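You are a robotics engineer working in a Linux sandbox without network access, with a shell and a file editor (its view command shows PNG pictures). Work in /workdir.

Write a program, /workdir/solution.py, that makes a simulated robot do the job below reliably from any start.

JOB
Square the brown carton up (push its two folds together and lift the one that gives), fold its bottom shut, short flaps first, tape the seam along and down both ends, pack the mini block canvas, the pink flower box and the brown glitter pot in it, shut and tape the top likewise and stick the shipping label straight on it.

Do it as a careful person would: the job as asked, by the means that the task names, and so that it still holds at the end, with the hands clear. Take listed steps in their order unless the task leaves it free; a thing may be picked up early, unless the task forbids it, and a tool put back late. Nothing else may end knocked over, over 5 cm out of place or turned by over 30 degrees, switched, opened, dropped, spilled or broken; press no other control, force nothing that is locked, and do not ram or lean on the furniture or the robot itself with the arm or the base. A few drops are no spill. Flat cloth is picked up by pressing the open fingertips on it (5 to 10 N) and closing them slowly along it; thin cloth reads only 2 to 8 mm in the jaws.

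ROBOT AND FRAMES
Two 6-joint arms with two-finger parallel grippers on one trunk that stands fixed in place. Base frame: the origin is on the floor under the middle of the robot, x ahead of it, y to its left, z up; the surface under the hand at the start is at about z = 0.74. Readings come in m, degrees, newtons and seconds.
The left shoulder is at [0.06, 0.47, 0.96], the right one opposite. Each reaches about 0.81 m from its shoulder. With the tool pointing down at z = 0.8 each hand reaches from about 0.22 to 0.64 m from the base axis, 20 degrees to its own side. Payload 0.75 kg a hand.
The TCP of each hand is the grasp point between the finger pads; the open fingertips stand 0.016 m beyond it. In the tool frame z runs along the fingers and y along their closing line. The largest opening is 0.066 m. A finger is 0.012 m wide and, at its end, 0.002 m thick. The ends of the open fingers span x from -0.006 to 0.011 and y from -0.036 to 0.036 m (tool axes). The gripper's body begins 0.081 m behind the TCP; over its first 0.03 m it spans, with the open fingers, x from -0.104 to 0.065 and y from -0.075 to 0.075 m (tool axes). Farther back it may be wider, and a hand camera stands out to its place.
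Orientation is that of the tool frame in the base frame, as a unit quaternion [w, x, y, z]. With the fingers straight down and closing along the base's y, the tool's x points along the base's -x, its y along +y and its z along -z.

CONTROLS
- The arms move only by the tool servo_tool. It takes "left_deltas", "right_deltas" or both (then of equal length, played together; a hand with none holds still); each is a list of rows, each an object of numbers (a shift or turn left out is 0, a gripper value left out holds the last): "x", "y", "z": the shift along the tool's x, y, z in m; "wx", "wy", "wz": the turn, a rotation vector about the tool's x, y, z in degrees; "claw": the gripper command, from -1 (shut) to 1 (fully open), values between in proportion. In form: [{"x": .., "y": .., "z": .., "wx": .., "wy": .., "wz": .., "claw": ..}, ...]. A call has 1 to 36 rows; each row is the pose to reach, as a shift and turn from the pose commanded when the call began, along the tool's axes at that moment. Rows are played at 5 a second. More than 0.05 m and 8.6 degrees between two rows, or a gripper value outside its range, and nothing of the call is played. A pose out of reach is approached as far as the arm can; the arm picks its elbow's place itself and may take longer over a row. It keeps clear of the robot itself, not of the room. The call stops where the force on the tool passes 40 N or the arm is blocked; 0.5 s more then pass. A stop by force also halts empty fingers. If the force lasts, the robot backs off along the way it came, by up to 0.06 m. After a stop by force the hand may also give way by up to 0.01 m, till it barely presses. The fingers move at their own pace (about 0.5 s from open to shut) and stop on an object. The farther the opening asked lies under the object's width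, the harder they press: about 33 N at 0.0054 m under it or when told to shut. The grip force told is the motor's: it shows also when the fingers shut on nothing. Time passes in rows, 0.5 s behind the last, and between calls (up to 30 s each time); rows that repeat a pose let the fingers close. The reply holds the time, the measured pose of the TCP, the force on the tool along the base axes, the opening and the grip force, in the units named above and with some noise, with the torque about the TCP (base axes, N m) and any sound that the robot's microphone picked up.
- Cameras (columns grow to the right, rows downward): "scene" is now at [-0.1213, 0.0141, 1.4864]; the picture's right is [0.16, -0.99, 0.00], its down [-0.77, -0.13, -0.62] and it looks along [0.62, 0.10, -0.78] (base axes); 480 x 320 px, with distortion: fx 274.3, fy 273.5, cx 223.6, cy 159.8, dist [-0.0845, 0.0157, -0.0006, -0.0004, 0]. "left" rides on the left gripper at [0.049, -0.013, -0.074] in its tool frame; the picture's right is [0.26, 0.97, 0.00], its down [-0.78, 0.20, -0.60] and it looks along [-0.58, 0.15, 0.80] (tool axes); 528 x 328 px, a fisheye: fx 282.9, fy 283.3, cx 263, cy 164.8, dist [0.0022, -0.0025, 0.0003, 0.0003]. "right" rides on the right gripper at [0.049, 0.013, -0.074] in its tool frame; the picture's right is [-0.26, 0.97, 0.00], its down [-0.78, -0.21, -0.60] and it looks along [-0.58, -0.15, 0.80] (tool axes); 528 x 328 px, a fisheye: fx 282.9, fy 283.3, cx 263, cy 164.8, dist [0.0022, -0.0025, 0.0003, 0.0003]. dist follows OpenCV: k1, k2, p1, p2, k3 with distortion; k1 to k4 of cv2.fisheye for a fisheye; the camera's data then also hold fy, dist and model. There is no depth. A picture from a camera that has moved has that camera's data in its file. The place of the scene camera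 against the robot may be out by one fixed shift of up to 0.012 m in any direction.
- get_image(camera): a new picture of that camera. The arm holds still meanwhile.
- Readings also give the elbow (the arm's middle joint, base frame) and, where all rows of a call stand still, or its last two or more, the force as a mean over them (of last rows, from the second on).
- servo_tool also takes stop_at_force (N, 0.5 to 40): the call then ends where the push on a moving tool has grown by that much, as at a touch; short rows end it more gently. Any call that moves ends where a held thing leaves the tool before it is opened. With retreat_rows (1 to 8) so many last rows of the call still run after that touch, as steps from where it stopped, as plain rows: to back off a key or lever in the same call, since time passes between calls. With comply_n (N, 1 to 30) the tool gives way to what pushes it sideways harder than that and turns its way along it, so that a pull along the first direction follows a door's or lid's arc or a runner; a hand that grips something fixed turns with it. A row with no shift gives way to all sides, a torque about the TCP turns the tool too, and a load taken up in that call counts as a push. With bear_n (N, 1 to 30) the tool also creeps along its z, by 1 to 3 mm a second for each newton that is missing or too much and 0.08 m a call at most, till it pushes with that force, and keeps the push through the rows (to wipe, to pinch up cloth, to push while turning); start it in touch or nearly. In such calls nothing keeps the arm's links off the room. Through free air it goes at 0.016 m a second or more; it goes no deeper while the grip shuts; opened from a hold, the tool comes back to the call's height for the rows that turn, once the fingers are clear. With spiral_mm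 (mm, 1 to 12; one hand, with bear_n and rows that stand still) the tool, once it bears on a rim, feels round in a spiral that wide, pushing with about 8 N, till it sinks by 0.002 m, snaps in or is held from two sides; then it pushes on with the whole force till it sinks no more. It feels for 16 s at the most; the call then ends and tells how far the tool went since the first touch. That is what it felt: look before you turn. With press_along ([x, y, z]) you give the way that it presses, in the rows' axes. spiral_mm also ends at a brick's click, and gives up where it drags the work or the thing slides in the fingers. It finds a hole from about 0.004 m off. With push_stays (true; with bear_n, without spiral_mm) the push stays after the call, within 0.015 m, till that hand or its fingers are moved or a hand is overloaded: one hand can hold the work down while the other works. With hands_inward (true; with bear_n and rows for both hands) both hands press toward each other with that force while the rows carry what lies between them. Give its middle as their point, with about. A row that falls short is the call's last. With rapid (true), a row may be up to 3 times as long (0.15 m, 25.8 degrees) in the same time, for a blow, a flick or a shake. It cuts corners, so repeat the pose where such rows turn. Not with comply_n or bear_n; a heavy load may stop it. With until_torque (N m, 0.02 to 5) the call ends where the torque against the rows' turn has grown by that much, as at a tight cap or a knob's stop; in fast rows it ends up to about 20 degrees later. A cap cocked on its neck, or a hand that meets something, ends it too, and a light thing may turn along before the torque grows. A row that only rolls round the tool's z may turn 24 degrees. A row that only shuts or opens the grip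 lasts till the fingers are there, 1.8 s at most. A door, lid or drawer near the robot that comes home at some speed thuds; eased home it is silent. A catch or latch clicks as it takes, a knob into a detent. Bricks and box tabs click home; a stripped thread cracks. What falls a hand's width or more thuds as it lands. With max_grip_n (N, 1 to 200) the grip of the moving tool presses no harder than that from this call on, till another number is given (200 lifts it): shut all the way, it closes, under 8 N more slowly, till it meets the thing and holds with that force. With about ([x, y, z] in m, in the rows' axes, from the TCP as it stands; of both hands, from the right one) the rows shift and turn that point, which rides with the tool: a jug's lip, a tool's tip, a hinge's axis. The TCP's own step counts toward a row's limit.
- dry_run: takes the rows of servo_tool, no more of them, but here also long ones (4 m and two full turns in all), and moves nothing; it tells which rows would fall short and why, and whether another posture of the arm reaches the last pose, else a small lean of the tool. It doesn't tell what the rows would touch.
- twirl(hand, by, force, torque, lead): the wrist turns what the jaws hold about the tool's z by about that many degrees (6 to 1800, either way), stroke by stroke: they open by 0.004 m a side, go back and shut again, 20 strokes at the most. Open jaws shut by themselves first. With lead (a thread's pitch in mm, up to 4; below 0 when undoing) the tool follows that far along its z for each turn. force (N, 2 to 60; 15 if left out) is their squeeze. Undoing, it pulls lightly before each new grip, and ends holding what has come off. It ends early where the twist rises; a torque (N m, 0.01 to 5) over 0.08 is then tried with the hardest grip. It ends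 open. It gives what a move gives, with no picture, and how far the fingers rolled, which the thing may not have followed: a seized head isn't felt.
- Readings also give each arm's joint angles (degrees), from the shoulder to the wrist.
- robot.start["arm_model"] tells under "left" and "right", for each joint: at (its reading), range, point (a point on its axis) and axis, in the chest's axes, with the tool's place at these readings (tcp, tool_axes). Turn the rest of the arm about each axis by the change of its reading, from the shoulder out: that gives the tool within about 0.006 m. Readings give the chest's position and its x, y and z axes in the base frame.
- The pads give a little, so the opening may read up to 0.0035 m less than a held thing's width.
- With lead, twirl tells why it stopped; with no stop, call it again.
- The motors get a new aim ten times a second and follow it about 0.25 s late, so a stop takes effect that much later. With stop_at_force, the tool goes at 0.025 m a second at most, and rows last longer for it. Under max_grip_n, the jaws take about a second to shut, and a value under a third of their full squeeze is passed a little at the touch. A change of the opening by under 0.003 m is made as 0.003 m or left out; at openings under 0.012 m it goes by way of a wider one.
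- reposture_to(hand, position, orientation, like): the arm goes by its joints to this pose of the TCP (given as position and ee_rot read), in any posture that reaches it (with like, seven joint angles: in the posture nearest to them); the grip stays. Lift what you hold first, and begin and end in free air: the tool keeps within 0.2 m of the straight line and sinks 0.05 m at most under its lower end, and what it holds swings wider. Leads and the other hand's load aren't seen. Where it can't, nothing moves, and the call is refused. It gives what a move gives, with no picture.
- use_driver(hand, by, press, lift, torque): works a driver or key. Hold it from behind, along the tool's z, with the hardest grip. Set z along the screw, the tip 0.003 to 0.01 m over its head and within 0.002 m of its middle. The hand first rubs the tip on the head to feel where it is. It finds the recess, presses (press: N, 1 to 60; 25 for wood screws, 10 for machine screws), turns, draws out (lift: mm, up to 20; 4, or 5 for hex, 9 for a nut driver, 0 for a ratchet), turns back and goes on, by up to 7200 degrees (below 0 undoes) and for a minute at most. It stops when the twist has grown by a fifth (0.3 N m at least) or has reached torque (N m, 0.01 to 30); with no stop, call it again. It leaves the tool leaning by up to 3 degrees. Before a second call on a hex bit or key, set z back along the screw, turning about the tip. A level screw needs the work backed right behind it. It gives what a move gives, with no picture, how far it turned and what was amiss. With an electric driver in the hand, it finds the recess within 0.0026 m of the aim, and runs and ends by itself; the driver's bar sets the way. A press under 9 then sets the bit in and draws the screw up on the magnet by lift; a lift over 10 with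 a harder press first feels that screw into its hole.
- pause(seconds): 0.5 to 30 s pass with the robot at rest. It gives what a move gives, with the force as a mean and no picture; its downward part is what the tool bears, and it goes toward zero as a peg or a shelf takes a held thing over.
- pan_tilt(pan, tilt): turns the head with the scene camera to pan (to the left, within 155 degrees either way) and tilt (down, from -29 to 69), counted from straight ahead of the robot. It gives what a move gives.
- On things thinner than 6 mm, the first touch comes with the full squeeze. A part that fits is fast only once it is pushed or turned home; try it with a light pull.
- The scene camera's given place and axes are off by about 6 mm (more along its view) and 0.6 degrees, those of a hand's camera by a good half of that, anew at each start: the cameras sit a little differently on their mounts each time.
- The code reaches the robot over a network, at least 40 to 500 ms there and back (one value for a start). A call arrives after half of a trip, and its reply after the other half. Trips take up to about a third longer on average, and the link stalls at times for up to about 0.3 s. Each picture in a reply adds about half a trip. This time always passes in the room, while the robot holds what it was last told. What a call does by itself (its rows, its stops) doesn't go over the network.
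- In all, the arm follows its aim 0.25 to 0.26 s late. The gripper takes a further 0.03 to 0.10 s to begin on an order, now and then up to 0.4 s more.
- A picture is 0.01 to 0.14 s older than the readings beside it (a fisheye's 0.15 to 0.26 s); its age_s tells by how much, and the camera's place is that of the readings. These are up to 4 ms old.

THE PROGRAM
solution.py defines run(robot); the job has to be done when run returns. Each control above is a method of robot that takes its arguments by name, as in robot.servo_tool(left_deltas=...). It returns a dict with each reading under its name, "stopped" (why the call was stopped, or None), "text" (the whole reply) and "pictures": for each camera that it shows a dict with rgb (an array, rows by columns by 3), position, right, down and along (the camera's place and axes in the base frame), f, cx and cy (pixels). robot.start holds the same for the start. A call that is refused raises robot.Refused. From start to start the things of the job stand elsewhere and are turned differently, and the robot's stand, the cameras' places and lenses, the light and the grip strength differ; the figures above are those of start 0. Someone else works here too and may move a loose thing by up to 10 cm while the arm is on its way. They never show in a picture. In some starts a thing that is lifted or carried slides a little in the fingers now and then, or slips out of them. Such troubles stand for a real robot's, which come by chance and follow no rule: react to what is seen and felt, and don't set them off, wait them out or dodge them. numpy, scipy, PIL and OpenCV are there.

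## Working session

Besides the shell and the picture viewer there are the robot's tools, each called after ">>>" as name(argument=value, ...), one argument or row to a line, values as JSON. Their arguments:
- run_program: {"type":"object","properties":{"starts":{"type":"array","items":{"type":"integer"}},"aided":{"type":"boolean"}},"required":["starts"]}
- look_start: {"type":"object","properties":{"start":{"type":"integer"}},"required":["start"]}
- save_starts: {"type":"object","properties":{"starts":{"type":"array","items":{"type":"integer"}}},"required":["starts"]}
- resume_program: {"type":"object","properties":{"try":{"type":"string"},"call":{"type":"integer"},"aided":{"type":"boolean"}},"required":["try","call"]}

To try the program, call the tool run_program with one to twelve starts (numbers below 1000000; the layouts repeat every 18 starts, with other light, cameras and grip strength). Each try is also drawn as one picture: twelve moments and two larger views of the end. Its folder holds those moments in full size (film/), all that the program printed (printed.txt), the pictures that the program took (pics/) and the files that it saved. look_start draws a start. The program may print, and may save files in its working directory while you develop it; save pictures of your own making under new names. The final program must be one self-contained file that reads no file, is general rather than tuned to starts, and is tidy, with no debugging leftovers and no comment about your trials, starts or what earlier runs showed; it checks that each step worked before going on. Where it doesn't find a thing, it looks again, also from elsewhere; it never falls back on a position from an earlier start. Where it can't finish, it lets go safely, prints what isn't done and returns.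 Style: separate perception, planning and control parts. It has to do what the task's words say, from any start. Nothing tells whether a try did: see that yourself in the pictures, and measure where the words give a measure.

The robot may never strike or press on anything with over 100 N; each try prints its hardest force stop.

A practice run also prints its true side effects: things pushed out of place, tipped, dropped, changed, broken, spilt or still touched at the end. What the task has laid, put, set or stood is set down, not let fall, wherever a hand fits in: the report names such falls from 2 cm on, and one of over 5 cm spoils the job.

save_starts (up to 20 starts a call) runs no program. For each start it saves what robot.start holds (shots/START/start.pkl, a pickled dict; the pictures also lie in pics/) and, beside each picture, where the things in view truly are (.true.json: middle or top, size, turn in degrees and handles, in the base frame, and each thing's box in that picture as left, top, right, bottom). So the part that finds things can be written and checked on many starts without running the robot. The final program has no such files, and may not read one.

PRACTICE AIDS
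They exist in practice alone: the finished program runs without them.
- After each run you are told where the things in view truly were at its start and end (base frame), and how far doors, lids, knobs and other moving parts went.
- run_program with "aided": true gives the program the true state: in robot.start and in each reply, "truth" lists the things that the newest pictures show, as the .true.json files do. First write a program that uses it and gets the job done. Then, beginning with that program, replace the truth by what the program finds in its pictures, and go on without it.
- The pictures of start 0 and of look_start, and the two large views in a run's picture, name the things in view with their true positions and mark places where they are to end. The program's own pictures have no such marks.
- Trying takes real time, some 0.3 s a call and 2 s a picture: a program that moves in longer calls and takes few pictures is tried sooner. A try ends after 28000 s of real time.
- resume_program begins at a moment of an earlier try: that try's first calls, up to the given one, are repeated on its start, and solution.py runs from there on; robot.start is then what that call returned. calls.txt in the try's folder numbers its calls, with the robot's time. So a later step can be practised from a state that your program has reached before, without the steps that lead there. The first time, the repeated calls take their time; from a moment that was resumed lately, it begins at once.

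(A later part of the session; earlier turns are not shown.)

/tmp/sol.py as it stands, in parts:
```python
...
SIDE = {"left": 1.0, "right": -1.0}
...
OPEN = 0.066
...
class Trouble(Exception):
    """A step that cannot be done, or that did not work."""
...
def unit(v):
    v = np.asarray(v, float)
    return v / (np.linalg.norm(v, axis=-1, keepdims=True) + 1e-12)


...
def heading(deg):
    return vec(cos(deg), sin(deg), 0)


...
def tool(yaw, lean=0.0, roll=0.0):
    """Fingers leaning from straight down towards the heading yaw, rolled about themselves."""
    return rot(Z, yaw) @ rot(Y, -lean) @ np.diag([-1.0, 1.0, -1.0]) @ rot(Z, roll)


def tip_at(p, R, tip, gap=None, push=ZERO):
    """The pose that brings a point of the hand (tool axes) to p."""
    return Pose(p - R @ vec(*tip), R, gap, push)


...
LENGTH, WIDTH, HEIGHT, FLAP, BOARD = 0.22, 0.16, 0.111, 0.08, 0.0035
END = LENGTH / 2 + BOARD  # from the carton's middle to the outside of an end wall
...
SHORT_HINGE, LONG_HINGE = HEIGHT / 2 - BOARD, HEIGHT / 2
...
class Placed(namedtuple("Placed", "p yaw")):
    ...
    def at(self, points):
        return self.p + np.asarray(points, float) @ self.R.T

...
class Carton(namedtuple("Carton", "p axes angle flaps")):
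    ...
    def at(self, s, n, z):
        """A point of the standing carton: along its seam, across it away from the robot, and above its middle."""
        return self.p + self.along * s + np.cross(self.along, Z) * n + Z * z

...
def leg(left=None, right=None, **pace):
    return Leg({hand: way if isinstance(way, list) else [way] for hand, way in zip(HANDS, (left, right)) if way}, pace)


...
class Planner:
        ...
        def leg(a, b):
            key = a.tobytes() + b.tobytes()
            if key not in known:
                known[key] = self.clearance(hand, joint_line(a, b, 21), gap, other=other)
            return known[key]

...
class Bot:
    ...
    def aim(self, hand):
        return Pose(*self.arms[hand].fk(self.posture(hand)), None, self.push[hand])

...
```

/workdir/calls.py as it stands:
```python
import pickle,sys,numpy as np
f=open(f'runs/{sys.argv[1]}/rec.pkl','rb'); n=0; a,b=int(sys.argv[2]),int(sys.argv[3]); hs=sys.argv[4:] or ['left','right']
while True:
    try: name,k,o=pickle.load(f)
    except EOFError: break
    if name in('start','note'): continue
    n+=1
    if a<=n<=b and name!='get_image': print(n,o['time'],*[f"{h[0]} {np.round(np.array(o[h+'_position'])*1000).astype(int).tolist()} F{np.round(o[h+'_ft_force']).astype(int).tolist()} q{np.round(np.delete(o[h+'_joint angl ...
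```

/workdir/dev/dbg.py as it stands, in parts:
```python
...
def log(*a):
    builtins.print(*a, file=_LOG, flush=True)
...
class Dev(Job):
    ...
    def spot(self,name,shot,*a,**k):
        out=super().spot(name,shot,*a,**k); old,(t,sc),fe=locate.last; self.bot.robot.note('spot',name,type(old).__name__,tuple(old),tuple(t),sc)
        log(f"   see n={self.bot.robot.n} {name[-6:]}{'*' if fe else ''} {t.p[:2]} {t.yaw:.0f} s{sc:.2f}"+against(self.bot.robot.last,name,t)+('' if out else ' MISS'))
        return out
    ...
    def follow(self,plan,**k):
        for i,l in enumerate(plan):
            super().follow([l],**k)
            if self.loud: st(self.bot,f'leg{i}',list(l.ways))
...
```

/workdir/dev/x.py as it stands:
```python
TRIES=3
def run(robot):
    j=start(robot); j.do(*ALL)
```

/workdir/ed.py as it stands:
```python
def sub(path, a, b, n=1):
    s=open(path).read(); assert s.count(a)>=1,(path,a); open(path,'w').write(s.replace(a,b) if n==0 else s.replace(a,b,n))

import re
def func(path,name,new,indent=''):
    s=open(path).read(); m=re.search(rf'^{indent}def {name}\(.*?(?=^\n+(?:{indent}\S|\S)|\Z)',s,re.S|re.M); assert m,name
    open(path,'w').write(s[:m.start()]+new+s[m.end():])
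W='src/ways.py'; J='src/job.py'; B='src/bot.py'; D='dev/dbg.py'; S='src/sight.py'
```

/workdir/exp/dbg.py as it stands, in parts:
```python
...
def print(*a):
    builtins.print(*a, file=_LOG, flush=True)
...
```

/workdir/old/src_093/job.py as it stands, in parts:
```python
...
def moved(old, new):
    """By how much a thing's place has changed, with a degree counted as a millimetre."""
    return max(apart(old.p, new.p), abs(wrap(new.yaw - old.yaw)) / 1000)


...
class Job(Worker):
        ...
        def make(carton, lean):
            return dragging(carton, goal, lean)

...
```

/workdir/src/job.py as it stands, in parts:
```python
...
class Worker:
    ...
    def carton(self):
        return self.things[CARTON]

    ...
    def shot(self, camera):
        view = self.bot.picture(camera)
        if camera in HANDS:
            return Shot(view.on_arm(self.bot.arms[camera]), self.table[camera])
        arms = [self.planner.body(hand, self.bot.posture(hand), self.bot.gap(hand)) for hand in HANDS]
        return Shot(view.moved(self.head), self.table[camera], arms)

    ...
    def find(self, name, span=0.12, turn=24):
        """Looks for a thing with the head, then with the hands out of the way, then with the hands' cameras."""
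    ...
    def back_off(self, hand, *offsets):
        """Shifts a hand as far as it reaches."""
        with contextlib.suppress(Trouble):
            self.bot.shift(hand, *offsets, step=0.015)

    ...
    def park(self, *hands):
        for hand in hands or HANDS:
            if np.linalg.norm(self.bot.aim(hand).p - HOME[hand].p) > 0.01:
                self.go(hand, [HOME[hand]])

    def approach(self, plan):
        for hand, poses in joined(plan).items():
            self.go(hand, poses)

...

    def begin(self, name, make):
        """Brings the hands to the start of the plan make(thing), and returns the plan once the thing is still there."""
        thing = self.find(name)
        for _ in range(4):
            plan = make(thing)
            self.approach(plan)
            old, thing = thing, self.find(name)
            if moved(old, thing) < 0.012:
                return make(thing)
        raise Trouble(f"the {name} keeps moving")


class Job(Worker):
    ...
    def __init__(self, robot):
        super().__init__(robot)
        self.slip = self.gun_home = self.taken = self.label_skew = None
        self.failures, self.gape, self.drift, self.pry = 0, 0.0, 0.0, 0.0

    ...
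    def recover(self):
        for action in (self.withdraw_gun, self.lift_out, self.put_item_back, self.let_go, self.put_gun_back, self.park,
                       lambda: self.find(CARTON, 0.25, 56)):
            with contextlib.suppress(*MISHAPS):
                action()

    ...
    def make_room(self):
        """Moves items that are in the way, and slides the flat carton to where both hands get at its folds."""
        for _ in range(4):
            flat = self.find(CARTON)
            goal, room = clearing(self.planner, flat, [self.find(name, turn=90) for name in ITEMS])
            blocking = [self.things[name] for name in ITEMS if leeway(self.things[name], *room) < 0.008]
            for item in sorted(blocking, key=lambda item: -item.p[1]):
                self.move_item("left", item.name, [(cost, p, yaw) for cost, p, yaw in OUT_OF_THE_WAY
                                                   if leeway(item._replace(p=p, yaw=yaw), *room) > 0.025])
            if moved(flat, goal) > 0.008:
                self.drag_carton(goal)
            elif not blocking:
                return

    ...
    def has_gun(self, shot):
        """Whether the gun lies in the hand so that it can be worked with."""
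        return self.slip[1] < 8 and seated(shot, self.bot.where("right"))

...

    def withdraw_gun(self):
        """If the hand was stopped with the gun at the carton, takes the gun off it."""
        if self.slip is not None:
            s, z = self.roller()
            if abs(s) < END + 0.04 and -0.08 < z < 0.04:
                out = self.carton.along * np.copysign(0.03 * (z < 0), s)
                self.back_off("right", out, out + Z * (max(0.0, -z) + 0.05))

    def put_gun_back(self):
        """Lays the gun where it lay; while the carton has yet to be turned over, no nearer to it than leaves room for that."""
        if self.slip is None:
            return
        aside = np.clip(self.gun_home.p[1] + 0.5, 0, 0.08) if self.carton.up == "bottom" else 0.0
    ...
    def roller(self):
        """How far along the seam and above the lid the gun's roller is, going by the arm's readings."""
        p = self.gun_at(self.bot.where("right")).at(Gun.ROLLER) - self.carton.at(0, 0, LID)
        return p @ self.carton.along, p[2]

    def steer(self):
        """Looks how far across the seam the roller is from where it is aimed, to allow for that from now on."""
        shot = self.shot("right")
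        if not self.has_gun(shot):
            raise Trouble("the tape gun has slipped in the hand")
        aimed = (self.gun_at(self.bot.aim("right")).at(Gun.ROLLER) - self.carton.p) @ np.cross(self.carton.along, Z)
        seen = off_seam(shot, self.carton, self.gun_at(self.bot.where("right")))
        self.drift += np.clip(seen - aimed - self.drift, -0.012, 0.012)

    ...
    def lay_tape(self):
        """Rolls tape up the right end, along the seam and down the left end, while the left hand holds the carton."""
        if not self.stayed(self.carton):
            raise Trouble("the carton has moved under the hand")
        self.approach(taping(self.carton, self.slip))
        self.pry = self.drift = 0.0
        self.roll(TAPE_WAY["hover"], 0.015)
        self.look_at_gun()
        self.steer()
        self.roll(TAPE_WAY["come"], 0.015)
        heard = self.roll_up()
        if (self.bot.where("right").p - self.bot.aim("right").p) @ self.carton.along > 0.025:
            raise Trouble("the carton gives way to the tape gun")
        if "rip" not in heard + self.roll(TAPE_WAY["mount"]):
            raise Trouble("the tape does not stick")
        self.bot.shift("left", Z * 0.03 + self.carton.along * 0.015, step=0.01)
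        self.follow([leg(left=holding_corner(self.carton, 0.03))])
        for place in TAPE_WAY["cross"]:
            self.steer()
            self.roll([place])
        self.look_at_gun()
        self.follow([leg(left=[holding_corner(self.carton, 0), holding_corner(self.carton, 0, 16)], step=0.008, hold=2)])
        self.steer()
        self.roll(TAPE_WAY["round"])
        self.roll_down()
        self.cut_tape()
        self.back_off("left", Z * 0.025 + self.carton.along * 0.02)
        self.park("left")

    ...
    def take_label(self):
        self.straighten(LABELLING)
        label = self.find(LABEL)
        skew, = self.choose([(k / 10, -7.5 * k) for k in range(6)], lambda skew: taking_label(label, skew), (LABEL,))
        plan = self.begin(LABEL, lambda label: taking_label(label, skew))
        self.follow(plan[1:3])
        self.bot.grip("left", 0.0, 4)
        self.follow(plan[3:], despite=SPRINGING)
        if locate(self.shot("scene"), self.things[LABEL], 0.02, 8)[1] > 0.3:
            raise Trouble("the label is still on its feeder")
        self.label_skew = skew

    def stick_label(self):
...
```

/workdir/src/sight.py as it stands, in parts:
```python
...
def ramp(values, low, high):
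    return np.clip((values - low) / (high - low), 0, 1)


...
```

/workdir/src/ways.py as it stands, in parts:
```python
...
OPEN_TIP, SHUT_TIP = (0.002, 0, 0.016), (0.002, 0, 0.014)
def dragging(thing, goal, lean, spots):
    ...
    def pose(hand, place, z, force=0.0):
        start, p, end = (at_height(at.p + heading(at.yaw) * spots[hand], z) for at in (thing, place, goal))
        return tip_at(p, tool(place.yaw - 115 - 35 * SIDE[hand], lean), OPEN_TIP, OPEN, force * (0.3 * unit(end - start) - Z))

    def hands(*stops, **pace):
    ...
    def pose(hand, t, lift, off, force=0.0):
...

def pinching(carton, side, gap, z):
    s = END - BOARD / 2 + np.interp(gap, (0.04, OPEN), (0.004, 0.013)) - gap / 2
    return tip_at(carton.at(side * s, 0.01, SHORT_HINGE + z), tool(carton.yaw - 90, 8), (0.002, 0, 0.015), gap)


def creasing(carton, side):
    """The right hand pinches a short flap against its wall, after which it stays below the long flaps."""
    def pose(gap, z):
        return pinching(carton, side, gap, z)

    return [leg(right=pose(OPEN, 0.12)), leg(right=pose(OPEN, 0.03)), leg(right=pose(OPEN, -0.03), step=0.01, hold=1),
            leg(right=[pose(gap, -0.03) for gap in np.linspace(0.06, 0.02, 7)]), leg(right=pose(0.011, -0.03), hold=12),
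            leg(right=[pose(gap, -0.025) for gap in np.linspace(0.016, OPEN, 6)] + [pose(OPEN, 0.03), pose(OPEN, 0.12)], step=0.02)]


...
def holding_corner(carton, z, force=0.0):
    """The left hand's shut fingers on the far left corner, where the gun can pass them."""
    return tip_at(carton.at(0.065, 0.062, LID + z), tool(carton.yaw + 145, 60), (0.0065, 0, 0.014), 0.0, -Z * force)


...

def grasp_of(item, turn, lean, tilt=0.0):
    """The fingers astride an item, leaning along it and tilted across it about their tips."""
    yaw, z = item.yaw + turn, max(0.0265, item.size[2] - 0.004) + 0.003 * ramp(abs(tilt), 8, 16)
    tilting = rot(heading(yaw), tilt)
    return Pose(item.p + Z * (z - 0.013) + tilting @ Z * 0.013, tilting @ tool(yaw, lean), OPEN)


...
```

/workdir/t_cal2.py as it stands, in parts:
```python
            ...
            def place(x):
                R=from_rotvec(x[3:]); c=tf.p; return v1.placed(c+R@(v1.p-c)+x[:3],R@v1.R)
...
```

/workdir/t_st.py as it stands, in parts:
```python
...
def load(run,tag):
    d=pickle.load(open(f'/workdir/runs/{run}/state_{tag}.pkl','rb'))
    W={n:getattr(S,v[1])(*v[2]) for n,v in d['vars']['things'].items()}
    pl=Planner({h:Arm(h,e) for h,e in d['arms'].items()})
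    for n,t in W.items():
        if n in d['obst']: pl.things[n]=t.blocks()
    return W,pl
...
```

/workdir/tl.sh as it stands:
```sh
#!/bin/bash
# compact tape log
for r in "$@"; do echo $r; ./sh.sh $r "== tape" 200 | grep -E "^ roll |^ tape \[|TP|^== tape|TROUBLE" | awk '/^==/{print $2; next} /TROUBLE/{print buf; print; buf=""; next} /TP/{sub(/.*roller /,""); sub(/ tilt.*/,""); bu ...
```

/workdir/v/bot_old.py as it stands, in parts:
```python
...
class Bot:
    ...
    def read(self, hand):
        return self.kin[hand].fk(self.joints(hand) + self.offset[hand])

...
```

View /workdir/v/a.png

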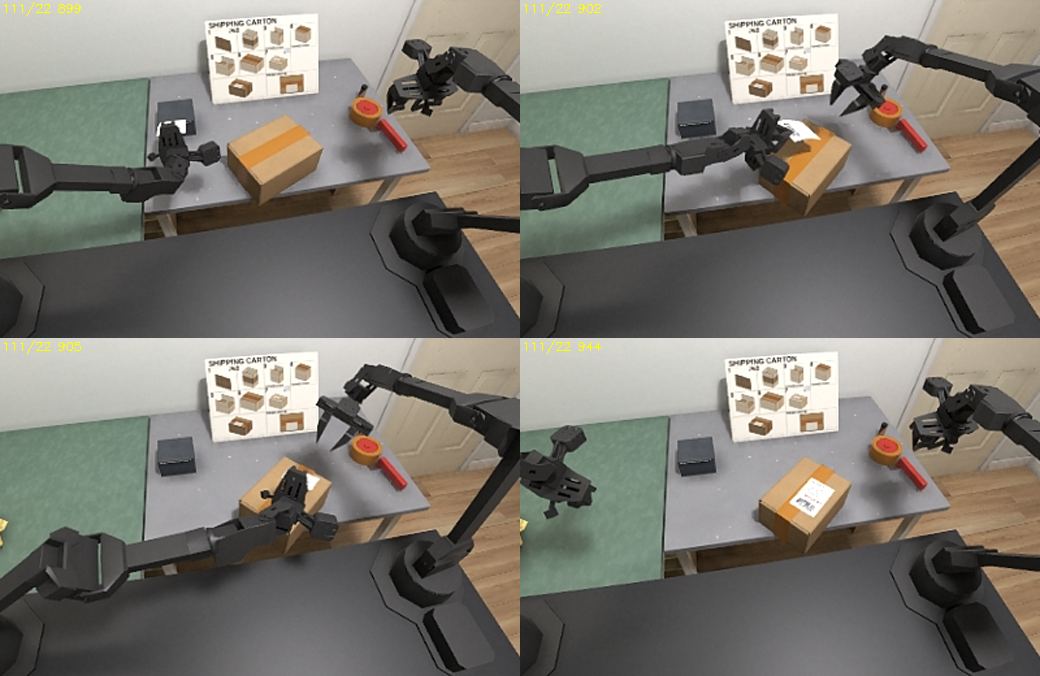

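```bash
cd /workdir && cat > t_fl.py <<'E'
import re,glob,sys
for f in sorted(glob.glob('runs/1??_start*/log.txt')):
    if f<'runs/'+sys.argv[1]: continue
    T=open(f).read(); o=''
    for part in T.split('== ')[1:]:
        if part.startswith('fold_short'):
            e='t' if part.startswith('fold_short_flaps2') else 'B'
            for s in 'lr':
                v=[]
                for x in map(int,re.findall(f' {s}{e}f=(-?\\d+)',part)):
                    if not v or abs(x-v[-1])>4: v.append(x)
                o+=f' {s}'+'>'.join(map(str,v))
            o+=' |'
    print(f[5:-8].replace('_start','/'),o,end='  ')
E
python3 t_fl.py 107; echo; grep -A3 "choose.*{'right'" runs/1{09,10,11}_*/log.txt | grep -v "^--" | sed 's/runs.//;s/.log.txt.//;s/_start/\//;s/err.*//;s/see n=[0-9]* carton//' | awk '/choose/{printf "\n%s %s", $1,$4; n=0; next}{n++; if(n!=2){$1=""; printf "%s",$0}}'; python3 calls.py 111_start8 94 99 right
```

```text
107/10  l60>98 r54>127>98 | l59>97 r54>99 |  107/12  l60>96 r53>122>95 |  107/14  l62>99 r48>113>98 | l58>98 r54>96 |  107/4  l59>96 r55>118>96 |  107/5  l60>96 r54>130>95 | l58>95 r53>93 |  107/8   108/11  l60>99 r55>124>99 | l59>98 r53>97 |  108/12  l47>97 r47>128>97 | l59>94 r52>94 |  108/15  l61>97 r47>119>96 |  108/16  l60>114>96 r47>75>98 | l57>98 r53>96 |  108/4  l58>98 r54>113>98 | l57>92 r52>94 |  108/8   109/1  l60>100 r54>120>98 | l57 r53>97 |  109/11  l60 r56>122>97 | l58 r53>95 |  109/12  l48>97 r47>132>97 |  109/15  l59 r54>127>98 | l57 r52>95 |  109/17  l59>118>96 r47>76>97 |  109/8  l61>112>97 r48>76>98 | l60 r54>96 |  110/12  l60>97 r54>126>96 | l58>94 r51>94 |  110/13  l60 r55>119>96 | l56 r53>94 |  110/17  l60 r47>109>95 |  110/8  l60>118>97 r47>76>98 |  111/12  l47>96 r46>126>95 |  111/17  l59 r47>121>94 |  111/22  l58>98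 r53>121>96 | l56>95 r51>93 |  111/27  l62 r47>119>96 |  111/29  l60>98 r55>126>98 | l60 r53>96 |  111/8  l63>134>114>100>114>102 r46>76>102 | l60 r54>95 |  

109/1 [0, [ 0.412 -0.202] 86 s0.92 [ 0.395 -0.209] 86 s0.91
109/12 [0, [ 0.53 -0.272] 79 s0.87 [ 0.441 -0.236] 82 s0.84
109/12 [0, [ 0.441 -0.236] 82 s0.84 [ 0.439 -0.234] 82 s0.83
109/12 [0, [ 0.439 -0.234] 82 s0.83 [ 0.438 -0.234] 82 s0.83
109/12 [0, [ 0.438 -0.233] 82 s0.83 [ 0.437 -0.233] 82 s0.83
109/15 [0, [ 0.427 -0.19 ] 94 s0.93 [ 0.417 -0.191] 92 s0.92
110/12 [0, [ 0.53 -0.272] 79 s0.87 [ 0.44 -0.234] 81 s0.84
110/12 [0, [ 0.44 -0.233] 81 s0.83 [ 0.44 -0.233] 81 s0.83
110/12 [0, [ 0.44 -0.233] 81 s0.83 [ 0.438 -0.233] 81 s0.83
110/12 [0, [ 0.438 -0.233] 81 s0.83 [ 0.438 -0.233] 81 s0.82
111/12 [0, [ 0.53 -0.272] 79 s0.87 [ 0.444 -0.236] 80 s0.84
111/12 [0, [ 0.444 -0.236] 80 s0.84 [ 0.439 -0.233] 80 s0.83
111/12 [0, [ 0.44 -0.233] 80 s0.83 [ 0.439 -0.233] 80 s0.82
111/12 [0, [ 0.439 -0.233] 80 s0.83 [ 0.438 -0.232] 80 s0.82
111/22 [0, [ 0.483 -0.266] 90 s0.90 [ 0.444 -0.237] 87 s0.90
111/22 [0, [ 0.444 -0.237] 87 s0.90 [ 0.44 -0.233] 87 s0.90
111/22 [0, [ 0.44 -0.233] 87 s0.90 [ 0.439 -0.232] 87 s0.90
111/22 [0, [ 0.439 -0.232] 87 s0.90 [ 0.438 -0.232] 87 s0.90
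111/27 [0, [ 0.437 -0.168] 90 s0.94 [ 0.394 -0.17 ] 87 s0.92
111/8 [0, [ 0.419 -0.174] 94 s0.92 [ 0.418 -0.173] 94 s0.92
111/8 [0, [ 0.418 -0.173] 94 s0.92 [ 0.418 -0.172] 94 s0.92
111/8 [0, [ 0.418 -0.172] 94 s0.92 [ 0.419 -0.171] 94 s0.9294 196.3 r [422 -163 829] F[-9 -7 2] q[39 32 89 3 57 23] g66 
96 199.0 r [420 -164 771] F[0 -3 21] q[40 38 91 3 49 23] g65 
97 200.4 r [415 -165 772] F[8 3 6] q[40 37 92 3 48 31] g65 
98 202.8 r [408 -160 872] F[1 0 -7] q[41 27 89 3 62 33] g66 
99 206.2 r [322 -493 1023] F[8 -1 4] q[-9 -32 130 6 61 -13] g66 
```

```bash
cd /workdir && cat > e.py <<'E'
from ed import *
sub(W,'''        return tip_at(p, tool(place.yaw - 115 - 35 * SIDE[hand], lean), OPEN_TIP, OPEN, force * (0.3 * unit(end - start) - Z))
''','''        way = unit(end - start)
        lag = way * 0.008 * (place is goal)
        return tip_at(p + lag, tool(place.yaw - 115 - 35 * SIDE[hand], lean), OPEN_TIP, OPEN, force * (0.3 * way - Z))
''')
sub(J,'if moved(flat, goal) > 0.008:','if moved(flat, goal) > 0.01:')
func(W,'pinching','''def pinching(carton, side, gap, z):
    """The fingers astride an end wall. From above they come farther out, so as to meet the flap's face and not its edge."""
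    s = END - BOARD / 2 + np.interp(gap, (0.04, OPEN), (0.004, 0.013)) - gap / 2 + 0.012 * ramp(z, 0, 0.03)
    return tip_at(carton.at(side * s, 0.01, SHORT_HINGE + z), tool(carton.yaw - 90, 8), (0.002, 0, 0.015), gap)
''','')
sub(W,'leg(right=pose(OPEN, 0.03)), leg(right=pose(OPEN, -0.03), step=0.01, hold=1),','leg(right=pose(OPEN, 0.03)),\n            leg(right=[pose(OPEN, 0), pose(OPEN, -0.03)], step=0.01, hold=1),')
func(J,'begin','''    def begin(self, name, make):
        """Brings the hands to the start of the plan make(thing), and returns the plan unless the thing has moved meanwhile."""
        for _ in range(4):
            old = self.find(name)
            self.approach(make(old))
            thing = self.spot(name, self.shot("scene")) or old
            if moved(old, thing) < 0.012:
                return make(thing)
            self.park()
        raise Trouble(f"the {name} keeps moving")
''','    ')
func(J,'withdraw_gun','''    def withdraw_gun(self):
        """If the hand was stopped with the gun at the carton, takes it off so far that the tape tears; the other hand holds on."""
        if self.slip is not None:
            s, z = self.roller()
            if abs(s) < END + 0.04 and -0.08 < z < 0.03:
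                if not self.bot.push["left"].any():
                    with contextlib.suppress(Trouble):
                        self.follow(pressing_corner(self.carton))
                out = self.carton.along * np.sign(s)
                for by in (out * 0.03 * (z < 0), Z * (max(0.0, -z) + 0.06), Z * 0.03 - out * 0.13):
                    self.back_off("right", by)
''','    ')
sub(J,'''        self.follow([leg(left=[holding_corner(self.carton, 0), holding_corner(self.carton, 0, 16)], step=0.008, hold=2)])
''','''        self.follow(pressing_corner(self.carton))
''')
sub(W,'''def grasp_of(''','''def pressing_corner(carton):
    return [leg(left=[holding_corner(carton, 0), holding_corner(carton, 0, 16)], step=0.008, hold=2)]


def grasp_of(''')
sub(J,'''        if not self.has_gun(shot):
''','''        if self.roller()[1] > 0 and not self.has_gun(shot):
''')
sub(J,'''        self.label_skew = skew
''','''        self.label_skew, hand = skew, self.bot.aim("left")
        self.planner.load["left"] = np.array([heading(label.yaw) * far + heading(label.yaw + 90) * side - Z * sag for side in (-0.04, 0.04)
                                              for far, sag in ((0.05, 0.03), (0.1, 0.0), (0.08, 0.07))]) @ hand.R
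''')
sub(J,'''            self.label_skew = None
            self.follow''','''            self.label_skew, self.planner.load["left"] = None, np.zeros((0, 3))
            self.follow''')
E
python3 e.py; ./mk.sh dev/dbg.py dev/x.py; ./tl.sh 111_start22 | grep -B1 TROUB | cut -c1-600; grep -n "hugging" src/job.py
```

```text
|-85 0 37|n6 d5[-80 8 35]|-125 -7 -53|-118 -4 -52 r|-116 -3 -51|-114 -2 -39|-112 -1 -26 r|-111 -0 -14 r[-121 5 -17]|-56 1 13 rr|n2 d3[-55 5 11]|27 -1 12 rrr|n4 d8[28 4 10]|97 -8 9 rr|n-2 d6[95 -1 9]|143 -6 10 g1p0 r|128 -5 -16 g14p0 r[131 -9 -24]|128 -5 -15 g14p0|127 -5 -16 g16p0 r|124 -6 -29 g20p0|125 -6 -34 g20p1 r|125 -5 -42 g20p1|125 -6 -50 g20p1 [132 -19 -61]
TROUBLE n=320 t=556 the tape gun has slipped in the hand
|-84 2 39|n7 d6[-80 5 37]|-125 -8 -52|-118 -4 -51 r|-116 -5 -51|-112 -3 -38|-111 -3 -27 r|-110 -2 -15 r[-119 -1 -18]|-58 -1 14 rr|n1 d3[-57 3 11]|26 -2 13 rrr|n4 d6[26 3 10]|95 -7 11 rr|n-2 d4[92 -3 9]|143 -6 9 g1p0 r|127 -4 -16 g14p0 r[131 -11 -26]|127 -4 -16 g14p0|125 -6 -18 g18p0|124 -6 -25 g18p0|124 -5 -33 g20p1|124 -5 -41 g21p2|124 -6 -49 g21p3 [134 -24 -61]
TROUBLE n=407 t=698 the tape gun has slipped in the hand
--

TROUBLE n=908 t=1586 the left hand does not get to [.22 -.25 .97]
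340:        plan = self.begin(CARTON, lambda carton: hugging(carton, goal, *how))
```

>>> run_program(
  starts=[30,35,27,26,19,23],
  aided=true,
)

```text
start 30: the program ran to its end; ended at 1196 s after 653 calls; force stops 0; side effects: none; picture: runs/112_start30/film.png
truly, at the start (base frame, m): mini block canvas middle [0.37, -0.049, 0.757], turned 175.0 degrees; brown carton inside top [0.493, -0.187, 0.823], turned -101.0 degrees; pink flower box middle [0.458, 0.131, 0.757], turned -13.0 degrees; brown glitter pot middle [0.517, -0.002, 0.76], turned -61.0 degrees; shipping label middle [0.627, 0.058, 0.815], turned -76.0 degrees; brown carton back bottom flap middle [0.416, -0.334, 0.751], turned to 0.0 degrees (shut 90.0, open 0.0); brown carton front bottom flap middle [0.447, -0.178, 0.742], turned to 0.0 degrees (shut 90.0, open 0.0); brown carton left bottom flap middle [0.457, -0.149, 0.748], turned to 0.0 degrees (shut 90.0, open 0.0); brown carton back wall middle [0.51, -0.353, 0.751], turned to 178.0 degrees (shut 90.0, open 0.0); brown carton left wall middle [0.547, -0.167, 0.748], turned to 2.0 degrees (shut 90.0, open 0.0); brown carton back top flap middle [0.605, -0.372, 0.751], turned to 0.0 degrees (shut 90.0, open 0.0); brown carton front top flap middle [0.636, -0.215, 0.742], turned to 0.0 degrees (shut 90.0, open 0.0); brown carton left top flap middle [0.638, -0.185, 0.748], turned to 0.0 degrees (shut 90.0, open 0.0); label feeder middle [0.653, 0.064, 0.777], turned -76.0 degrees; red tape gun middle [0.524, -0.553, 0.769], turned 24.0 degrees
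truly, at the end (base frame, m): brown carton middle [0.459, -0.175, 0.797], turned -69.0 degrees; shipping label middle [0.347, -0.213, 0.855], turned -161.0 degrees; brown carton right top flap middle [0.407, -0.275, 0.844], turned to 97.2 degrees (shut 90.0, open 0.0); brown carton right wall middle [0.423, -0.312, 0.797], turned to 87.6 degrees (shut 90.0, open 0.0); brown carton back top flap middle [0.346, -0.225, 0.853], turned to 90.4 degrees (shut 90.0, open 0.0); brown carton back wall middle [0.308, -0.239, 0.797], turned to 92.4 degrees (shut 90.0, open 0.0); red tape gun middle [0.529, -0.552, 0.769], turned 23.0 degrees; brown carton front top flap middle [0.421, -0.19, 0.853], turned to 90.4 degrees (shut 90.0, open 0.0); brown carton left top flap middle [0.36, -0.14, 0.844], turned to 97.1 degrees (shut 90.0, open 0.0); brown carton left wall middle [0.344, -0.103, 0.797], turned to 87.6 degrees (shut 90.0, open 0.0)
truly, parts that move: brown carton back bottom flap turns from 90 (shut) to 0 (open) degrees: 0 at the start, -1.4 to 90.5 on the way, 90.1 at the end; brown carton front bottom flap turns from 90 (shut) to 0 (open) degrees: 0 at the start, -1.4 to 90.6 on the way, 90 at the end; brown carton left bottom flap turns from 90 (shut) to 0 (open) degrees: 0 at the start, 0 to 168.2 on the way, 89.7 at the end; brown carton back wall turns from 90 (shut) to 0 (open) degrees: 178 at the start, 45 to 178 on the way, 92.4 at the end; brown carton left wall turns from 90 (shut) to 0 (open) degrees: 2 at the start, 2 to 135 on the way, 87.6 at the end; brown carton back top flap turns from 90 (shut) to 0 (open) degrees: 0 at the start, -1.8 to 90.5 on the way, 90.4 at the end; brown carton front top flap turns from 90 (shut) to 0 (open) degrees: 0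 at the start, -0.8 to 90.5 on the way, 90.4 at the end; brown carton left top flap turns from 90 (shut) to 0 (open) degrees: 0 at the start, 0 to 164.5 on the way, 97.1 at the end

start 35: the program ran to its end; ended at 700 s after 376 calls; force stops 0; side effects: none; picture: runs/112_start35/film.png
truly, at the start (base frame, m): brown carton middle [0.435, -0.09, 0.742], turned -90.0 degrees; mini block canvas middle [0.448, 0.184, 0.757], turned 164.0 degrees; brown carton inside top [0.385, -0.09, 0.823], turned -90.0 degrees; pink flower box middle [0.35, 0.2, 0.757], turned -94.0 degrees; brown glitter pot middle [0.315, 0.11, 0.76], turned 0.0 degrees; shipping label middle [0.545, 0.175, 0.815], turned -90.0 degrees; brown carton left bottom flap middle [0.343, -0.06, 0.748], turned to 0.0 degrees (shut 90.0, open 0.0); brown carton front bottom flap middle [0.339, -0.09, 0.742], turned to 0.0 degrees (shut 90.0, open 0.0); brown carton left wall middle [0.435, -0.06, 0.748], turned to 2.0 degrees (shut 90.0, open 0.0); label feeder middle [0.571, 0.175, 0.777], turned -90.0 degrees; brown carton back bottom flap middle [0.339, -0.25, 0.751], turned to 0.0 degrees (shut 90.0, open 0.0); brown carton back wall middle [0.435, -0.25, 0.751], turned to 178.0 degrees (shut 90.0, open 0.0); brown carton left top flap middle [0.527, -0.06, 0.748], turned to 0.0 degrees (shut 90.0, open 0.0); brown carton front top flap middle [0.531, -0.09, 0.742], turned to 0.0 degrees (shut 90.0, open 0.0); brown carton back top flap middle [0.531, -0.25, 0.751], turned to 0.0 degrees (shut 90.0, open 0.0)
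truly, at the end (base frame, m): brown carton middle [0.475, -0.173, 0.797], turned -84.0 degrees; mini block canvas middle [0.383, -0.033, 0.757], turned -92.0 degrees; pink flower box middle [0.348, 0.199, 0.757], turned -94.0 degrees; brown glitter pot middle [0.315, 0.11, 0.76], turned 0.0 degrees; shipping label middle [0.545, 0.175, 0.815], turned -90.0 degrees; brown carton right top flap middle [0.406, -0.296, 0.89], turned to -0.0 degrees (shut 90.0, open 0.0); red tape gun middle [0.458, -0.517, 0.769], turned 9.0 degrees; brown carton right wall middle [0.406, -0.296, 0.797], turned to 87.7 degrees (shut 90.0, open 0.0); brown carton back top flap middle [0.313, -0.196, 0.894], turned to 0.7 degrees (shut 90.0, open 0.0); label feeder middle [0.571, 0.175, 0.777], turned -90.0 degrees; brown carton right bottom flap middle [0.4, -0.255, 0.747], turned to 92.0 degrees (shut 90.0, open 0.0); brown carton back wall middle [0.313, -0.196, 0.797], turned to 92.3 degrees (shut 90.0, open 0.0); brown carton front top flap middle [0.475, -0.173, 0.894], turned to 0.0 degrees (shut 90.0, open 0.0); brown carton left top flap middle [0.382, -0.073, 0.89], turned to -0.0 degrees (shut 90.0, open 0.0); brown carton back bottom flap middle [0.353, -0.192, 0.742], turned to 90.3 degrees (shut 90.0, open 0.0); brown carton left wall middle [0.382, -0.073, 0.797], turned to 87.7 degrees (shut 90.0, open 0.0)
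truly, parts that move: brown carton left bottom flap turns from 90 (shut) to 0 (open) degrees: 0 at the start, 0 to 169.1 on the way, 94.5 at the end; brown carton front bottom flap turns from 90 (shut) to 0 (open) degrees: 0 at the start, -0.3 to 90.5 on the way, 90.3 at the end; brown carton left wall turns from 90 (shut) to 0 (open) degrees: 2 at the start, 2 to 135 on the way, 87.7 at the end; brown carton back bottom flap turns from 90 (shut) to 0 (open) degrees: 0 at the start, -1.5 to 90.4 on the way, 90.3 at the end; brown carton back wall turns from 90 (shut) to 0 (open) degrees: 178 at the start, 45 to 178 on the way, 92.3 at the end; brown carton left top flap turns from 90 (shut) to 0 (open) degrees: 0 at the start, 0 to 0 on the way, -0 at the end; brown carton front top flap turns from 90 (shut) to 0 (open) degrees: 0 at the start, -1.7 to 1 on the way, 0 at the end; brown carton back top flap turns from 90 (shut) to 0 (open) degrees: 0 at the start, -0.1 to 3.4 on the way, 0.7 at the end
trouble: the hands have no room or no reach for it
trouble: the left hand has no room or no reach for the mini block can
trouble: the left hand has no room or no reach for the mini block can
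GAVE UP pack

start 27: the program ran to its end; ended at 1552 s after 883 calls; force stops 0; side effects: none; picture: runs/112_start27/film.png
truly, at the start (base frame, m): brown carton middle [0.435, -0.09, 0.742], turned -90.0 degrees; mini block canvas middle [0.35, 0.1, 0.757], turned -87.0 degrees; brown carton inside top [0.385, -0.09, 0.823], turned -90.0 degrees; pink flower box middle [0.408, 0.21, 0.757], turned -159.0 degrees; brown glitter pot middle [0.517, 0.065, 0.76], turned 143.0 degrees; shipping label middle [0.545, 0.175, 0.815], turned -90.0 degrees; brown carton left bottom flap middle [0.343, -0.06, 0.748], turned to 0.0 degrees (shut 90.0, open 0.0); brown carton front bottom flap middle [0.339, -0.09, 0.742], turned to 0.0 degrees (shut 90.0, open 0.0); brown carton back bottom flap middle [0.339, -0.25, 0.751], turned to 0.0 degrees (shut 90.0, open 0.0); brown carton left wall middle [0.435, -0.06, 0.748], turned to 2.0 degrees (shut 90.0, open 0.0); label feeder middle [0.571, 0.175, 0.777], turned -90.0 degrees; brown carton back wall middle [0.435, -0.25, 0.751], turned to 178.0 degrees (shut 90.0, open 0.0); brown carton left top flap middle [0.527, -0.06, 0.748], turned to 0.0 degrees (shut 90.0, open 0.0); brown carton front top flap middle [0.531, -0.09, 0.742], turned to 0.0 degrees (shut 90.0, open 0.0); brown carton back top flap middle [0.531, -0.25, 0.751], turned to 0.0 degrees (shut 90.0, open 0.0)
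truly, at the end (base frame, m): brown carton middle [0.463, -0.159, 0.797], turned -68.0 degrees; shipping label middle [0.355, -0.201, 0.855], turned -158.0 degrees; red tape gun middle [0.457, -0.514, 0.769], turned 10.0 degrees; brown carton right top flap middle [0.413, -0.259, 0.846], turned to 94.3 degrees (shut 90.0, open 0.0); brown carton right wall middle [0.429, -0.296, 0.797], turned to 87.6 degrees (shut 90.0, open 0.0); brown carton back top flap middle [0.351, -0.211, 0.853], turned to 90.3 degrees (shut 90.0, open 0.0); brown carton back wall middle [0.313, -0.226, 0.797], turned to 92.4 degrees (shut 90.0, open 0.0); label feeder middle [0.571, 0.175, 0.777], turned -90.0 degrees; brown carton front top flap middle [0.425, -0.174, 0.853], turned to 90.4 degrees (shut 90.0, open 0.0); brown carton left top flap middle [0.363, -0.125, 0.845], turned to 96.1 degrees (shut 90.0, open 0.0); brown carton left wall middle [0.347, -0.088, 0.797], turned to 87.6 degrees (shut 90.0, open 0.0)
truly, parts that move: brown carton left bottom flap turns from 90 (shut) to 0 (open) degrees: 0 at the start, 0 to 165.2 on the way, 89.8 at the end; brown carton front bottom flap turns from 90 (shut) to 0 (open) degrees: 0 at the start, -0.5 to 90.4 on the way, 90 at the end; brown carton back bottom flap turns from 90 (shut) to 0 (open) degrees: 0 at the start, -1.3 to 90.5 on the way, 90 at the end; brown carton left wall turns from 90 (shut) to 0 (open) degrees: 2 at the start, 2 to 135 on the way, 87.6 at the end; brown carton back wall turns from 90 (shut) to 0 (open) degrees: 178 at the start, 45 to 178 on the way, 92.4 at the end; brown carton left top flap turns from 90 (shut) to 0 (open) degrees: 0 at the start, 0 to 164.9 on the way, 96.1 at the end; brown carton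 front top flap turns from 90 (shut) to 0 (open) degrees: 0 at the start, 0 to 90.4 on the way, 90.4 at the end; brown carton back top flap turns from 90 (shut) to 0 (open) degrees: 0 at the start, -1.8 to 90.4 on the way, 90.3 at the end
trouble: the tape is not all on
trouble: the tape is not all on

start 26: the program ran to its end; ended at 1399 s after 772 calls; force stops 1, the hardest at 40 N; side effects: order label is still touched; picture: runs/112_start26/film.png
truly, at the start (base frame, m): brown carton middle [0.398, -0.131, 0.742], turned -56.0 degrees; mini block canvas middle [0.378, 0.075, 0.757], turned 105.0 degrees; brown carton inside top [0.357, -0.159, 0.823], turned -56.0 degrees; pink flower box middle [0.366, 0.199, 0.757], turned 122.0 degrees; brown glitter pot middle [0.486, 0.058, 0.76], turned -24.0 degrees; shipping label middle [0.595, 0.144, 0.815], turned -64.0 degrees; brown carton left bottom flap middle [0.305, -0.158, 0.748], turned to 0.0 degrees (shut 90.0, open 0.0); brown carton front bottom flap middle [0.318, -0.185, 0.742], turned to 0.0 degrees (shut 90.0, open 0.0); brown carton left wall middle [0.382, -0.106, 0.748], turned to 2.0 degrees (shut 90.0, open 0.0); brown carton back bottom flap middle [0.407, -0.318, 0.751], turned to 0.0 degrees (shut 90.0, open 0.0); brown carton back wall middle [0.487, -0.264, 0.751], turned to 178.0 degrees (shut 90.0, open 0.0); brown carton left top flap middle [0.458, -0.055, 0.748], turned to 0.0 degrees (shut 90.0, open 0.0); brown carton front top flap middle [0.478, -0.078, 0.742], turned to 0.0 degrees (shut 90.0, open 0.0); brown carton back top flap middle [0.567, -0.211, 0.751], turned to 0.0 degrees (shut 90.0, open 0.0); red tape gun middle [0.478, -0.475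, 0.769], turned 7.0 degrees; carton leaflet middle [0.77, -0.189, 0.873], turned -90.0 degrees
truly, at the end (base frame, m): brown carton middle [0.468, -0.165, 0.797], turned -68.0 degrees; shipping label middle [0.309, 0.286, 0.954], turned -114.0 degrees; red tape gun middle [0.466, -0.483, 0.769], turned 3.0 degrees; brown carton right top flap middle [0.418, -0.265, 0.845], turned to 96.2 degrees (shut 90.0, open 0.0); brown carton right wall middle [0.435, -0.302, 0.797], turned to 87.6 degrees (shut 90.0, open 0.0); brown carton back top flap middle [0.356, -0.217, 0.853], turned to 90.3 degrees (shut 90.0, open 0.0); brown carton back wall middle [0.318, -0.232, 0.797], turned to 92.4 degrees (shut 90.0, open 0.0); label feeder middle [0.541, 0.137, 0.777], turned -65.0 degrees; brown carton front top flap middle [0.43, -0.18, 0.853], turned to 90.4 degrees (shut 90.0, open 0.0); brown carton left top flap middle [0.368, -0.132, 0.845], turned to 96.0 degrees (shut 90.0, open 0.0)
truly, parts that move: brown carton left bottom flap turns from 90 (shut) to 0 (open) degrees: 0 at the start, 0 to 167.3 on the way, 89.8 at the end; brown carton front bottom flap turns from 90 (shut) to 0 (open) degrees: 0 at the start, -0.3 to 90.5 on the way, 90 at the end; brown carton left wall turns from 90 (shut) to 0 (open) degrees: 2 at the start, 2 to 135 on the way, 87.6 at the end; brown carton back bottom flap turns from 90 (shut) to 0 (open) degrees: 0 at the start, -1.5 to 90.5 on the way, 90.1 at the end; brown carton back wall turns from 90 (shut) to 0 (open) degrees: 178 at the start, 45 to 178 on the way, 92.4 at the end; brown carton left top flap turns from 90 (shut) to 0 (open) degrees: 0 at the start, 0 to 168.9 on the way, 96 at the end; brown carton front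 top flap turns from 90 (shut) to 0 (open) degrees: 0 at the start, -1.8 to 90.4 on the way, 90.4 at the end; brown carton back top flap turns from 90 (shut) to 0 (open) degrees: 0 at the start, -1.8 to 90.5 on the way, 90.3 at the end
trouble: the tape is not all on
trouble: a hand was stopped (stopped in row 18 (left hand): the force
trouble: the shipping label keeps moving
trouble: the shipping label keeps moving
GAVE UP take_label

start 19: the program ran to its end; ended at 1258 s after 684 calls; force stops 2, the hardest at 40 N; side effects: order label is still touched; picture: runs/112_start19/film.png
truly, at the start (base frame, m): brown carton middle [0.413, -0.122, 0.742], turned -94.0 degrees; mini block canvas middle [0.299, 0.066, 0.757], turned -100.0 degrees; brown carton inside top [0.363, -0.119, 0.823], turned -94.0 degrees; pink flower box middle [0.326, 0.215, 0.757], turned 162.0 degrees; brown glitter pot middle [0.41, 0.093, 0.76], turned -63.0 degrees; shipping label middle [0.556, 0.092, 0.815], turned -69.0 degrees; brown carton left bottom flap middle [0.323, -0.086, 0.748], turned to 0.0 degrees (shut 90.0, open 0.0); brown carton front bottom flap middle [0.317, -0.116, 0.742], turned to 0.0 degrees (shut 90.0, open 0.0); brown carton left wall middle [0.415, -0.092, 0.748], turned to 2.0 degrees (shut 90.0, open 0.0); brown carton back bottom flap middle [0.306, -0.275, 0.751], turned to 0.0 degrees (shut 90.0, open 0.0); brown carton back wall middle [0.402, -0.282, 0.751], turned to 178.0 degrees (shut 90.0, open 0.0); brown carton left top flap middle [0.507, -0.099, 0.748], turned to 0.0 degrees (shut 90.0, open 0.0); label feeder middle [0.58, 0.102, 0.777], turned -69.0 degrees; brown carton front top flap middle [0.509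, -0.129, 0.742], turned to 0.0 degrees (shut 90.0, open 0.0); brown carton back top flap middle [0.498, -0.289, 0.751], turned to 0.0 degrees (shut 90.0, open 0.0); carton leaflet middle [0.666, -0.206, 0.873], turned -90.0 degrees
truly, at the end (base frame, m): brown carton middle [0.46, -0.171, 0.797], turned -68.0 degrees; shipping label middle [0.288, 0.289, 0.949], turned -25.0 degrees; red tape gun middle [0.408, -0.533, 0.769], turned 11.0 degrees; brown carton right top flap middle [0.411, -0.271, 0.845], turned to 96.4 degrees (shut 90.0, open 0.0); brown carton right wall middle [0.428, -0.308, 0.797], turned to 87.6 degrees (shut 90.0, open 0.0); brown carton back top flap middle [0.349, -0.223, 0.853], turned to 90.3 degrees (shut 90.0, open 0.0); brown carton back wall middle [0.311, -0.239, 0.797], turned to 92.4 degrees (shut 90.0, open 0.0); label feeder middle [0.5, 0.089, 0.777], turned -70.0 degrees; brown carton front top flap middle [0.422, -0.186, 0.853], turned to 90.4 degrees (shut 90.0, open 0.0); brown carton left top flap middle [0.36, -0.138, 0.846], turned to 95.1 degrees (shut 90.0, open 0.0)
truly, parts that move: brown carton left bottom flap turns from 90 (shut) to 0 (open) degrees: 0 at the start, 0 to 163 on the way, 89.7 at the end; brown carton front bottom flap turns from 90 (shut) to 0 (open) degrees: 0 at the start, 0 to 90.4 on the way, 90 at the end; brown carton left wall turns from 90 (shut) to 0 (open) degrees: 2 at the start, 2 to 135 on the way, 87.6 at the end; brown carton back bottom flap turns from 90 (shut) to 0 (open) degrees: 0 at the start, -0.5 to 90.4 on the way, 90 at the end; brown carton back wall turns from 90 (shut) to 0 (open) degrees: 178 at the start, 45 to 178 on the way, 92.4 at the end; brown carton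 left top flap turns from 90 (shut) to 0 (open) degrees: 0 at the start, 0 to 163.8 on the way, 95.1 at the end; brown carton front top flap turns from 90 (shut) to 0 (open) degrees: 0 at the start, 0 to 90.4 on the way, 90.4 at the end; brown carton back top flap turns from 90 (shut) to 0 (open) degrees: 0 at the start, -1.8 to 90.5 on the way, 90.3 at the end
trouble: a hand was stopped (stopped in row 18 (left hand): the force
trouble: the shipping label keeps moving
trouble: the shipping label keeps moving
GAVE UP take_label

start 23: the program ran to its end; ended at 1220 s after 660 calls; force stops 0; side effects: none; picture: runs/112_start23/film.png
truly, at the start (base frame, m): brown carton middle [0.394, -0.133, 0.742], turned -96.0 degrees; mini block canvas middle [0.339, 0.051, 0.757], turned -9.0 degrees; brown carton inside top [0.344, -0.128, 0.823], turned -96.0 degrees; pink flower box middle [0.368, 0.184, 0.757], turned 142.0 degrees; brown glitter pot middle [0.496, 0.029, 0.76], turned 166.0 degrees; shipping label middle [0.578, 0.176, 0.815], turned -83.0 degrees; brown carton back wall middle [0.377, -0.292, 0.751], turned to 178.0 degrees (shut 90.0, open 0.0); brown carton left wall middle [0.397, -0.103, 0.748], turned to 2.0 degrees (shut 90.0, open 0.0); brown carton front bottom flap middle [0.298, -0.123, 0.742], turned to 0.0 degrees (shut 90.0, open 0.0); brown carton left bottom flap middle [0.305, -0.094, 0.748], turned to 0.0 degrees (shut 90.0, open 0.0); brown carton back bottom flap middle [0.281, -0.282, 0.751], turned to 0.0 degrees (shut 90.0, open 0.0); brown carton left top flap middle [0.489, -0.113, 0.748], turned to 0.0 degrees (shut 90.0, open 0.0); brown carton front top flap middle [0.489, -0.143, 0.742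], turned to 0.0 degrees (shut 90.0, open 0.0); brown carton back top flap middle [0.473, -0.302, 0.751], turned to 0.0 degrees (shut 90.0, open 0.0); label feeder middle [0.604, 0.179, 0.777], turned -83.0 degrees; carton leaflet middle [0.691, -0.123, 0.873], turned -90.0 degrees
truly, at the end (base frame, m): brown carton middle [0.458, -0.162, 0.797], turned -69.0 degrees; shipping label middle [0.35, -0.199, 0.855], turned -159.0 degrees; red tape gun middle [0.451, -0.476, 0.769], turned 10.0 degrees; brown carton right top flap middle [0.407, -0.261, 0.845], turned to 95.9 degrees (shut 90.0, open 0.0); brown carton right wall middle [0.423, -0.299, 0.797], turned to 87.6 degrees (shut 90.0, open 0.0); brown carton back top flap middle [0.346, -0.212, 0.853], turned to 90.4 degrees (shut 90.0, open 0.0); brown carton back wall middle [0.307, -0.226, 0.797], turned to 92.4 degrees (shut 90.0, open 0.0); brown carton front top flap middle [0.42, -0.176, 0.853], turned to 90.4 degrees (shut 90.0, open 0.0); label feeder middle [0.604, 0.179, 0.777], turned -83.0 degrees; brown carton left top flap middle [0.359, -0.127, 0.844], turned to 97.3 degrees (shut 90.0, open 0.0); brown carton left wall middle [0.343, -0.089, 0.797], turned to 87.6 degrees (shut 90.0, open 0.0)
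truly, parts that move: brown carton back wall turns from 90 (shut) to 0 (open) degrees: 178 at the start, 45 to 178 on the way, 92.4 at the end; brown carton left wall turns from 90 (shut) to 0 (open) degrees: 2 at the start, 2 to 135 on the way, 87.6 at the end; brown carton front bottom flap turns from 90 (shut) to 0 (open) degrees: 0 at the start, -0.4 to 90.5 on the way, 90.1 at the end; brown carton left bottom flap turns from 90 (shut) to 0 (open) degrees: 0 at the start, 0 to 165.5 on the way, 89.7 at the end; brown carton back bottom flap turns from 90 (shut) to 0 (open) degrees: 0 at the start, -0.8 to 90.5 on the way, 90.1 at the end; brown carton left top flap turns from 90 (shut) to 0 (open) degrees: 0 at the start, 0 to 167.4 on the way, 97.3 at the end; brown carton front top flap turns from 90 (shut) to 0 (open) degrees: 0 at the start, 0 to 90.5 on the way, 90.4 at the end; brown carton back top flap turns from 90 (shut) to 0 (open) degrees: 0 at the start, -1.8 to 90.5 on the way, 90.4 at the end
```

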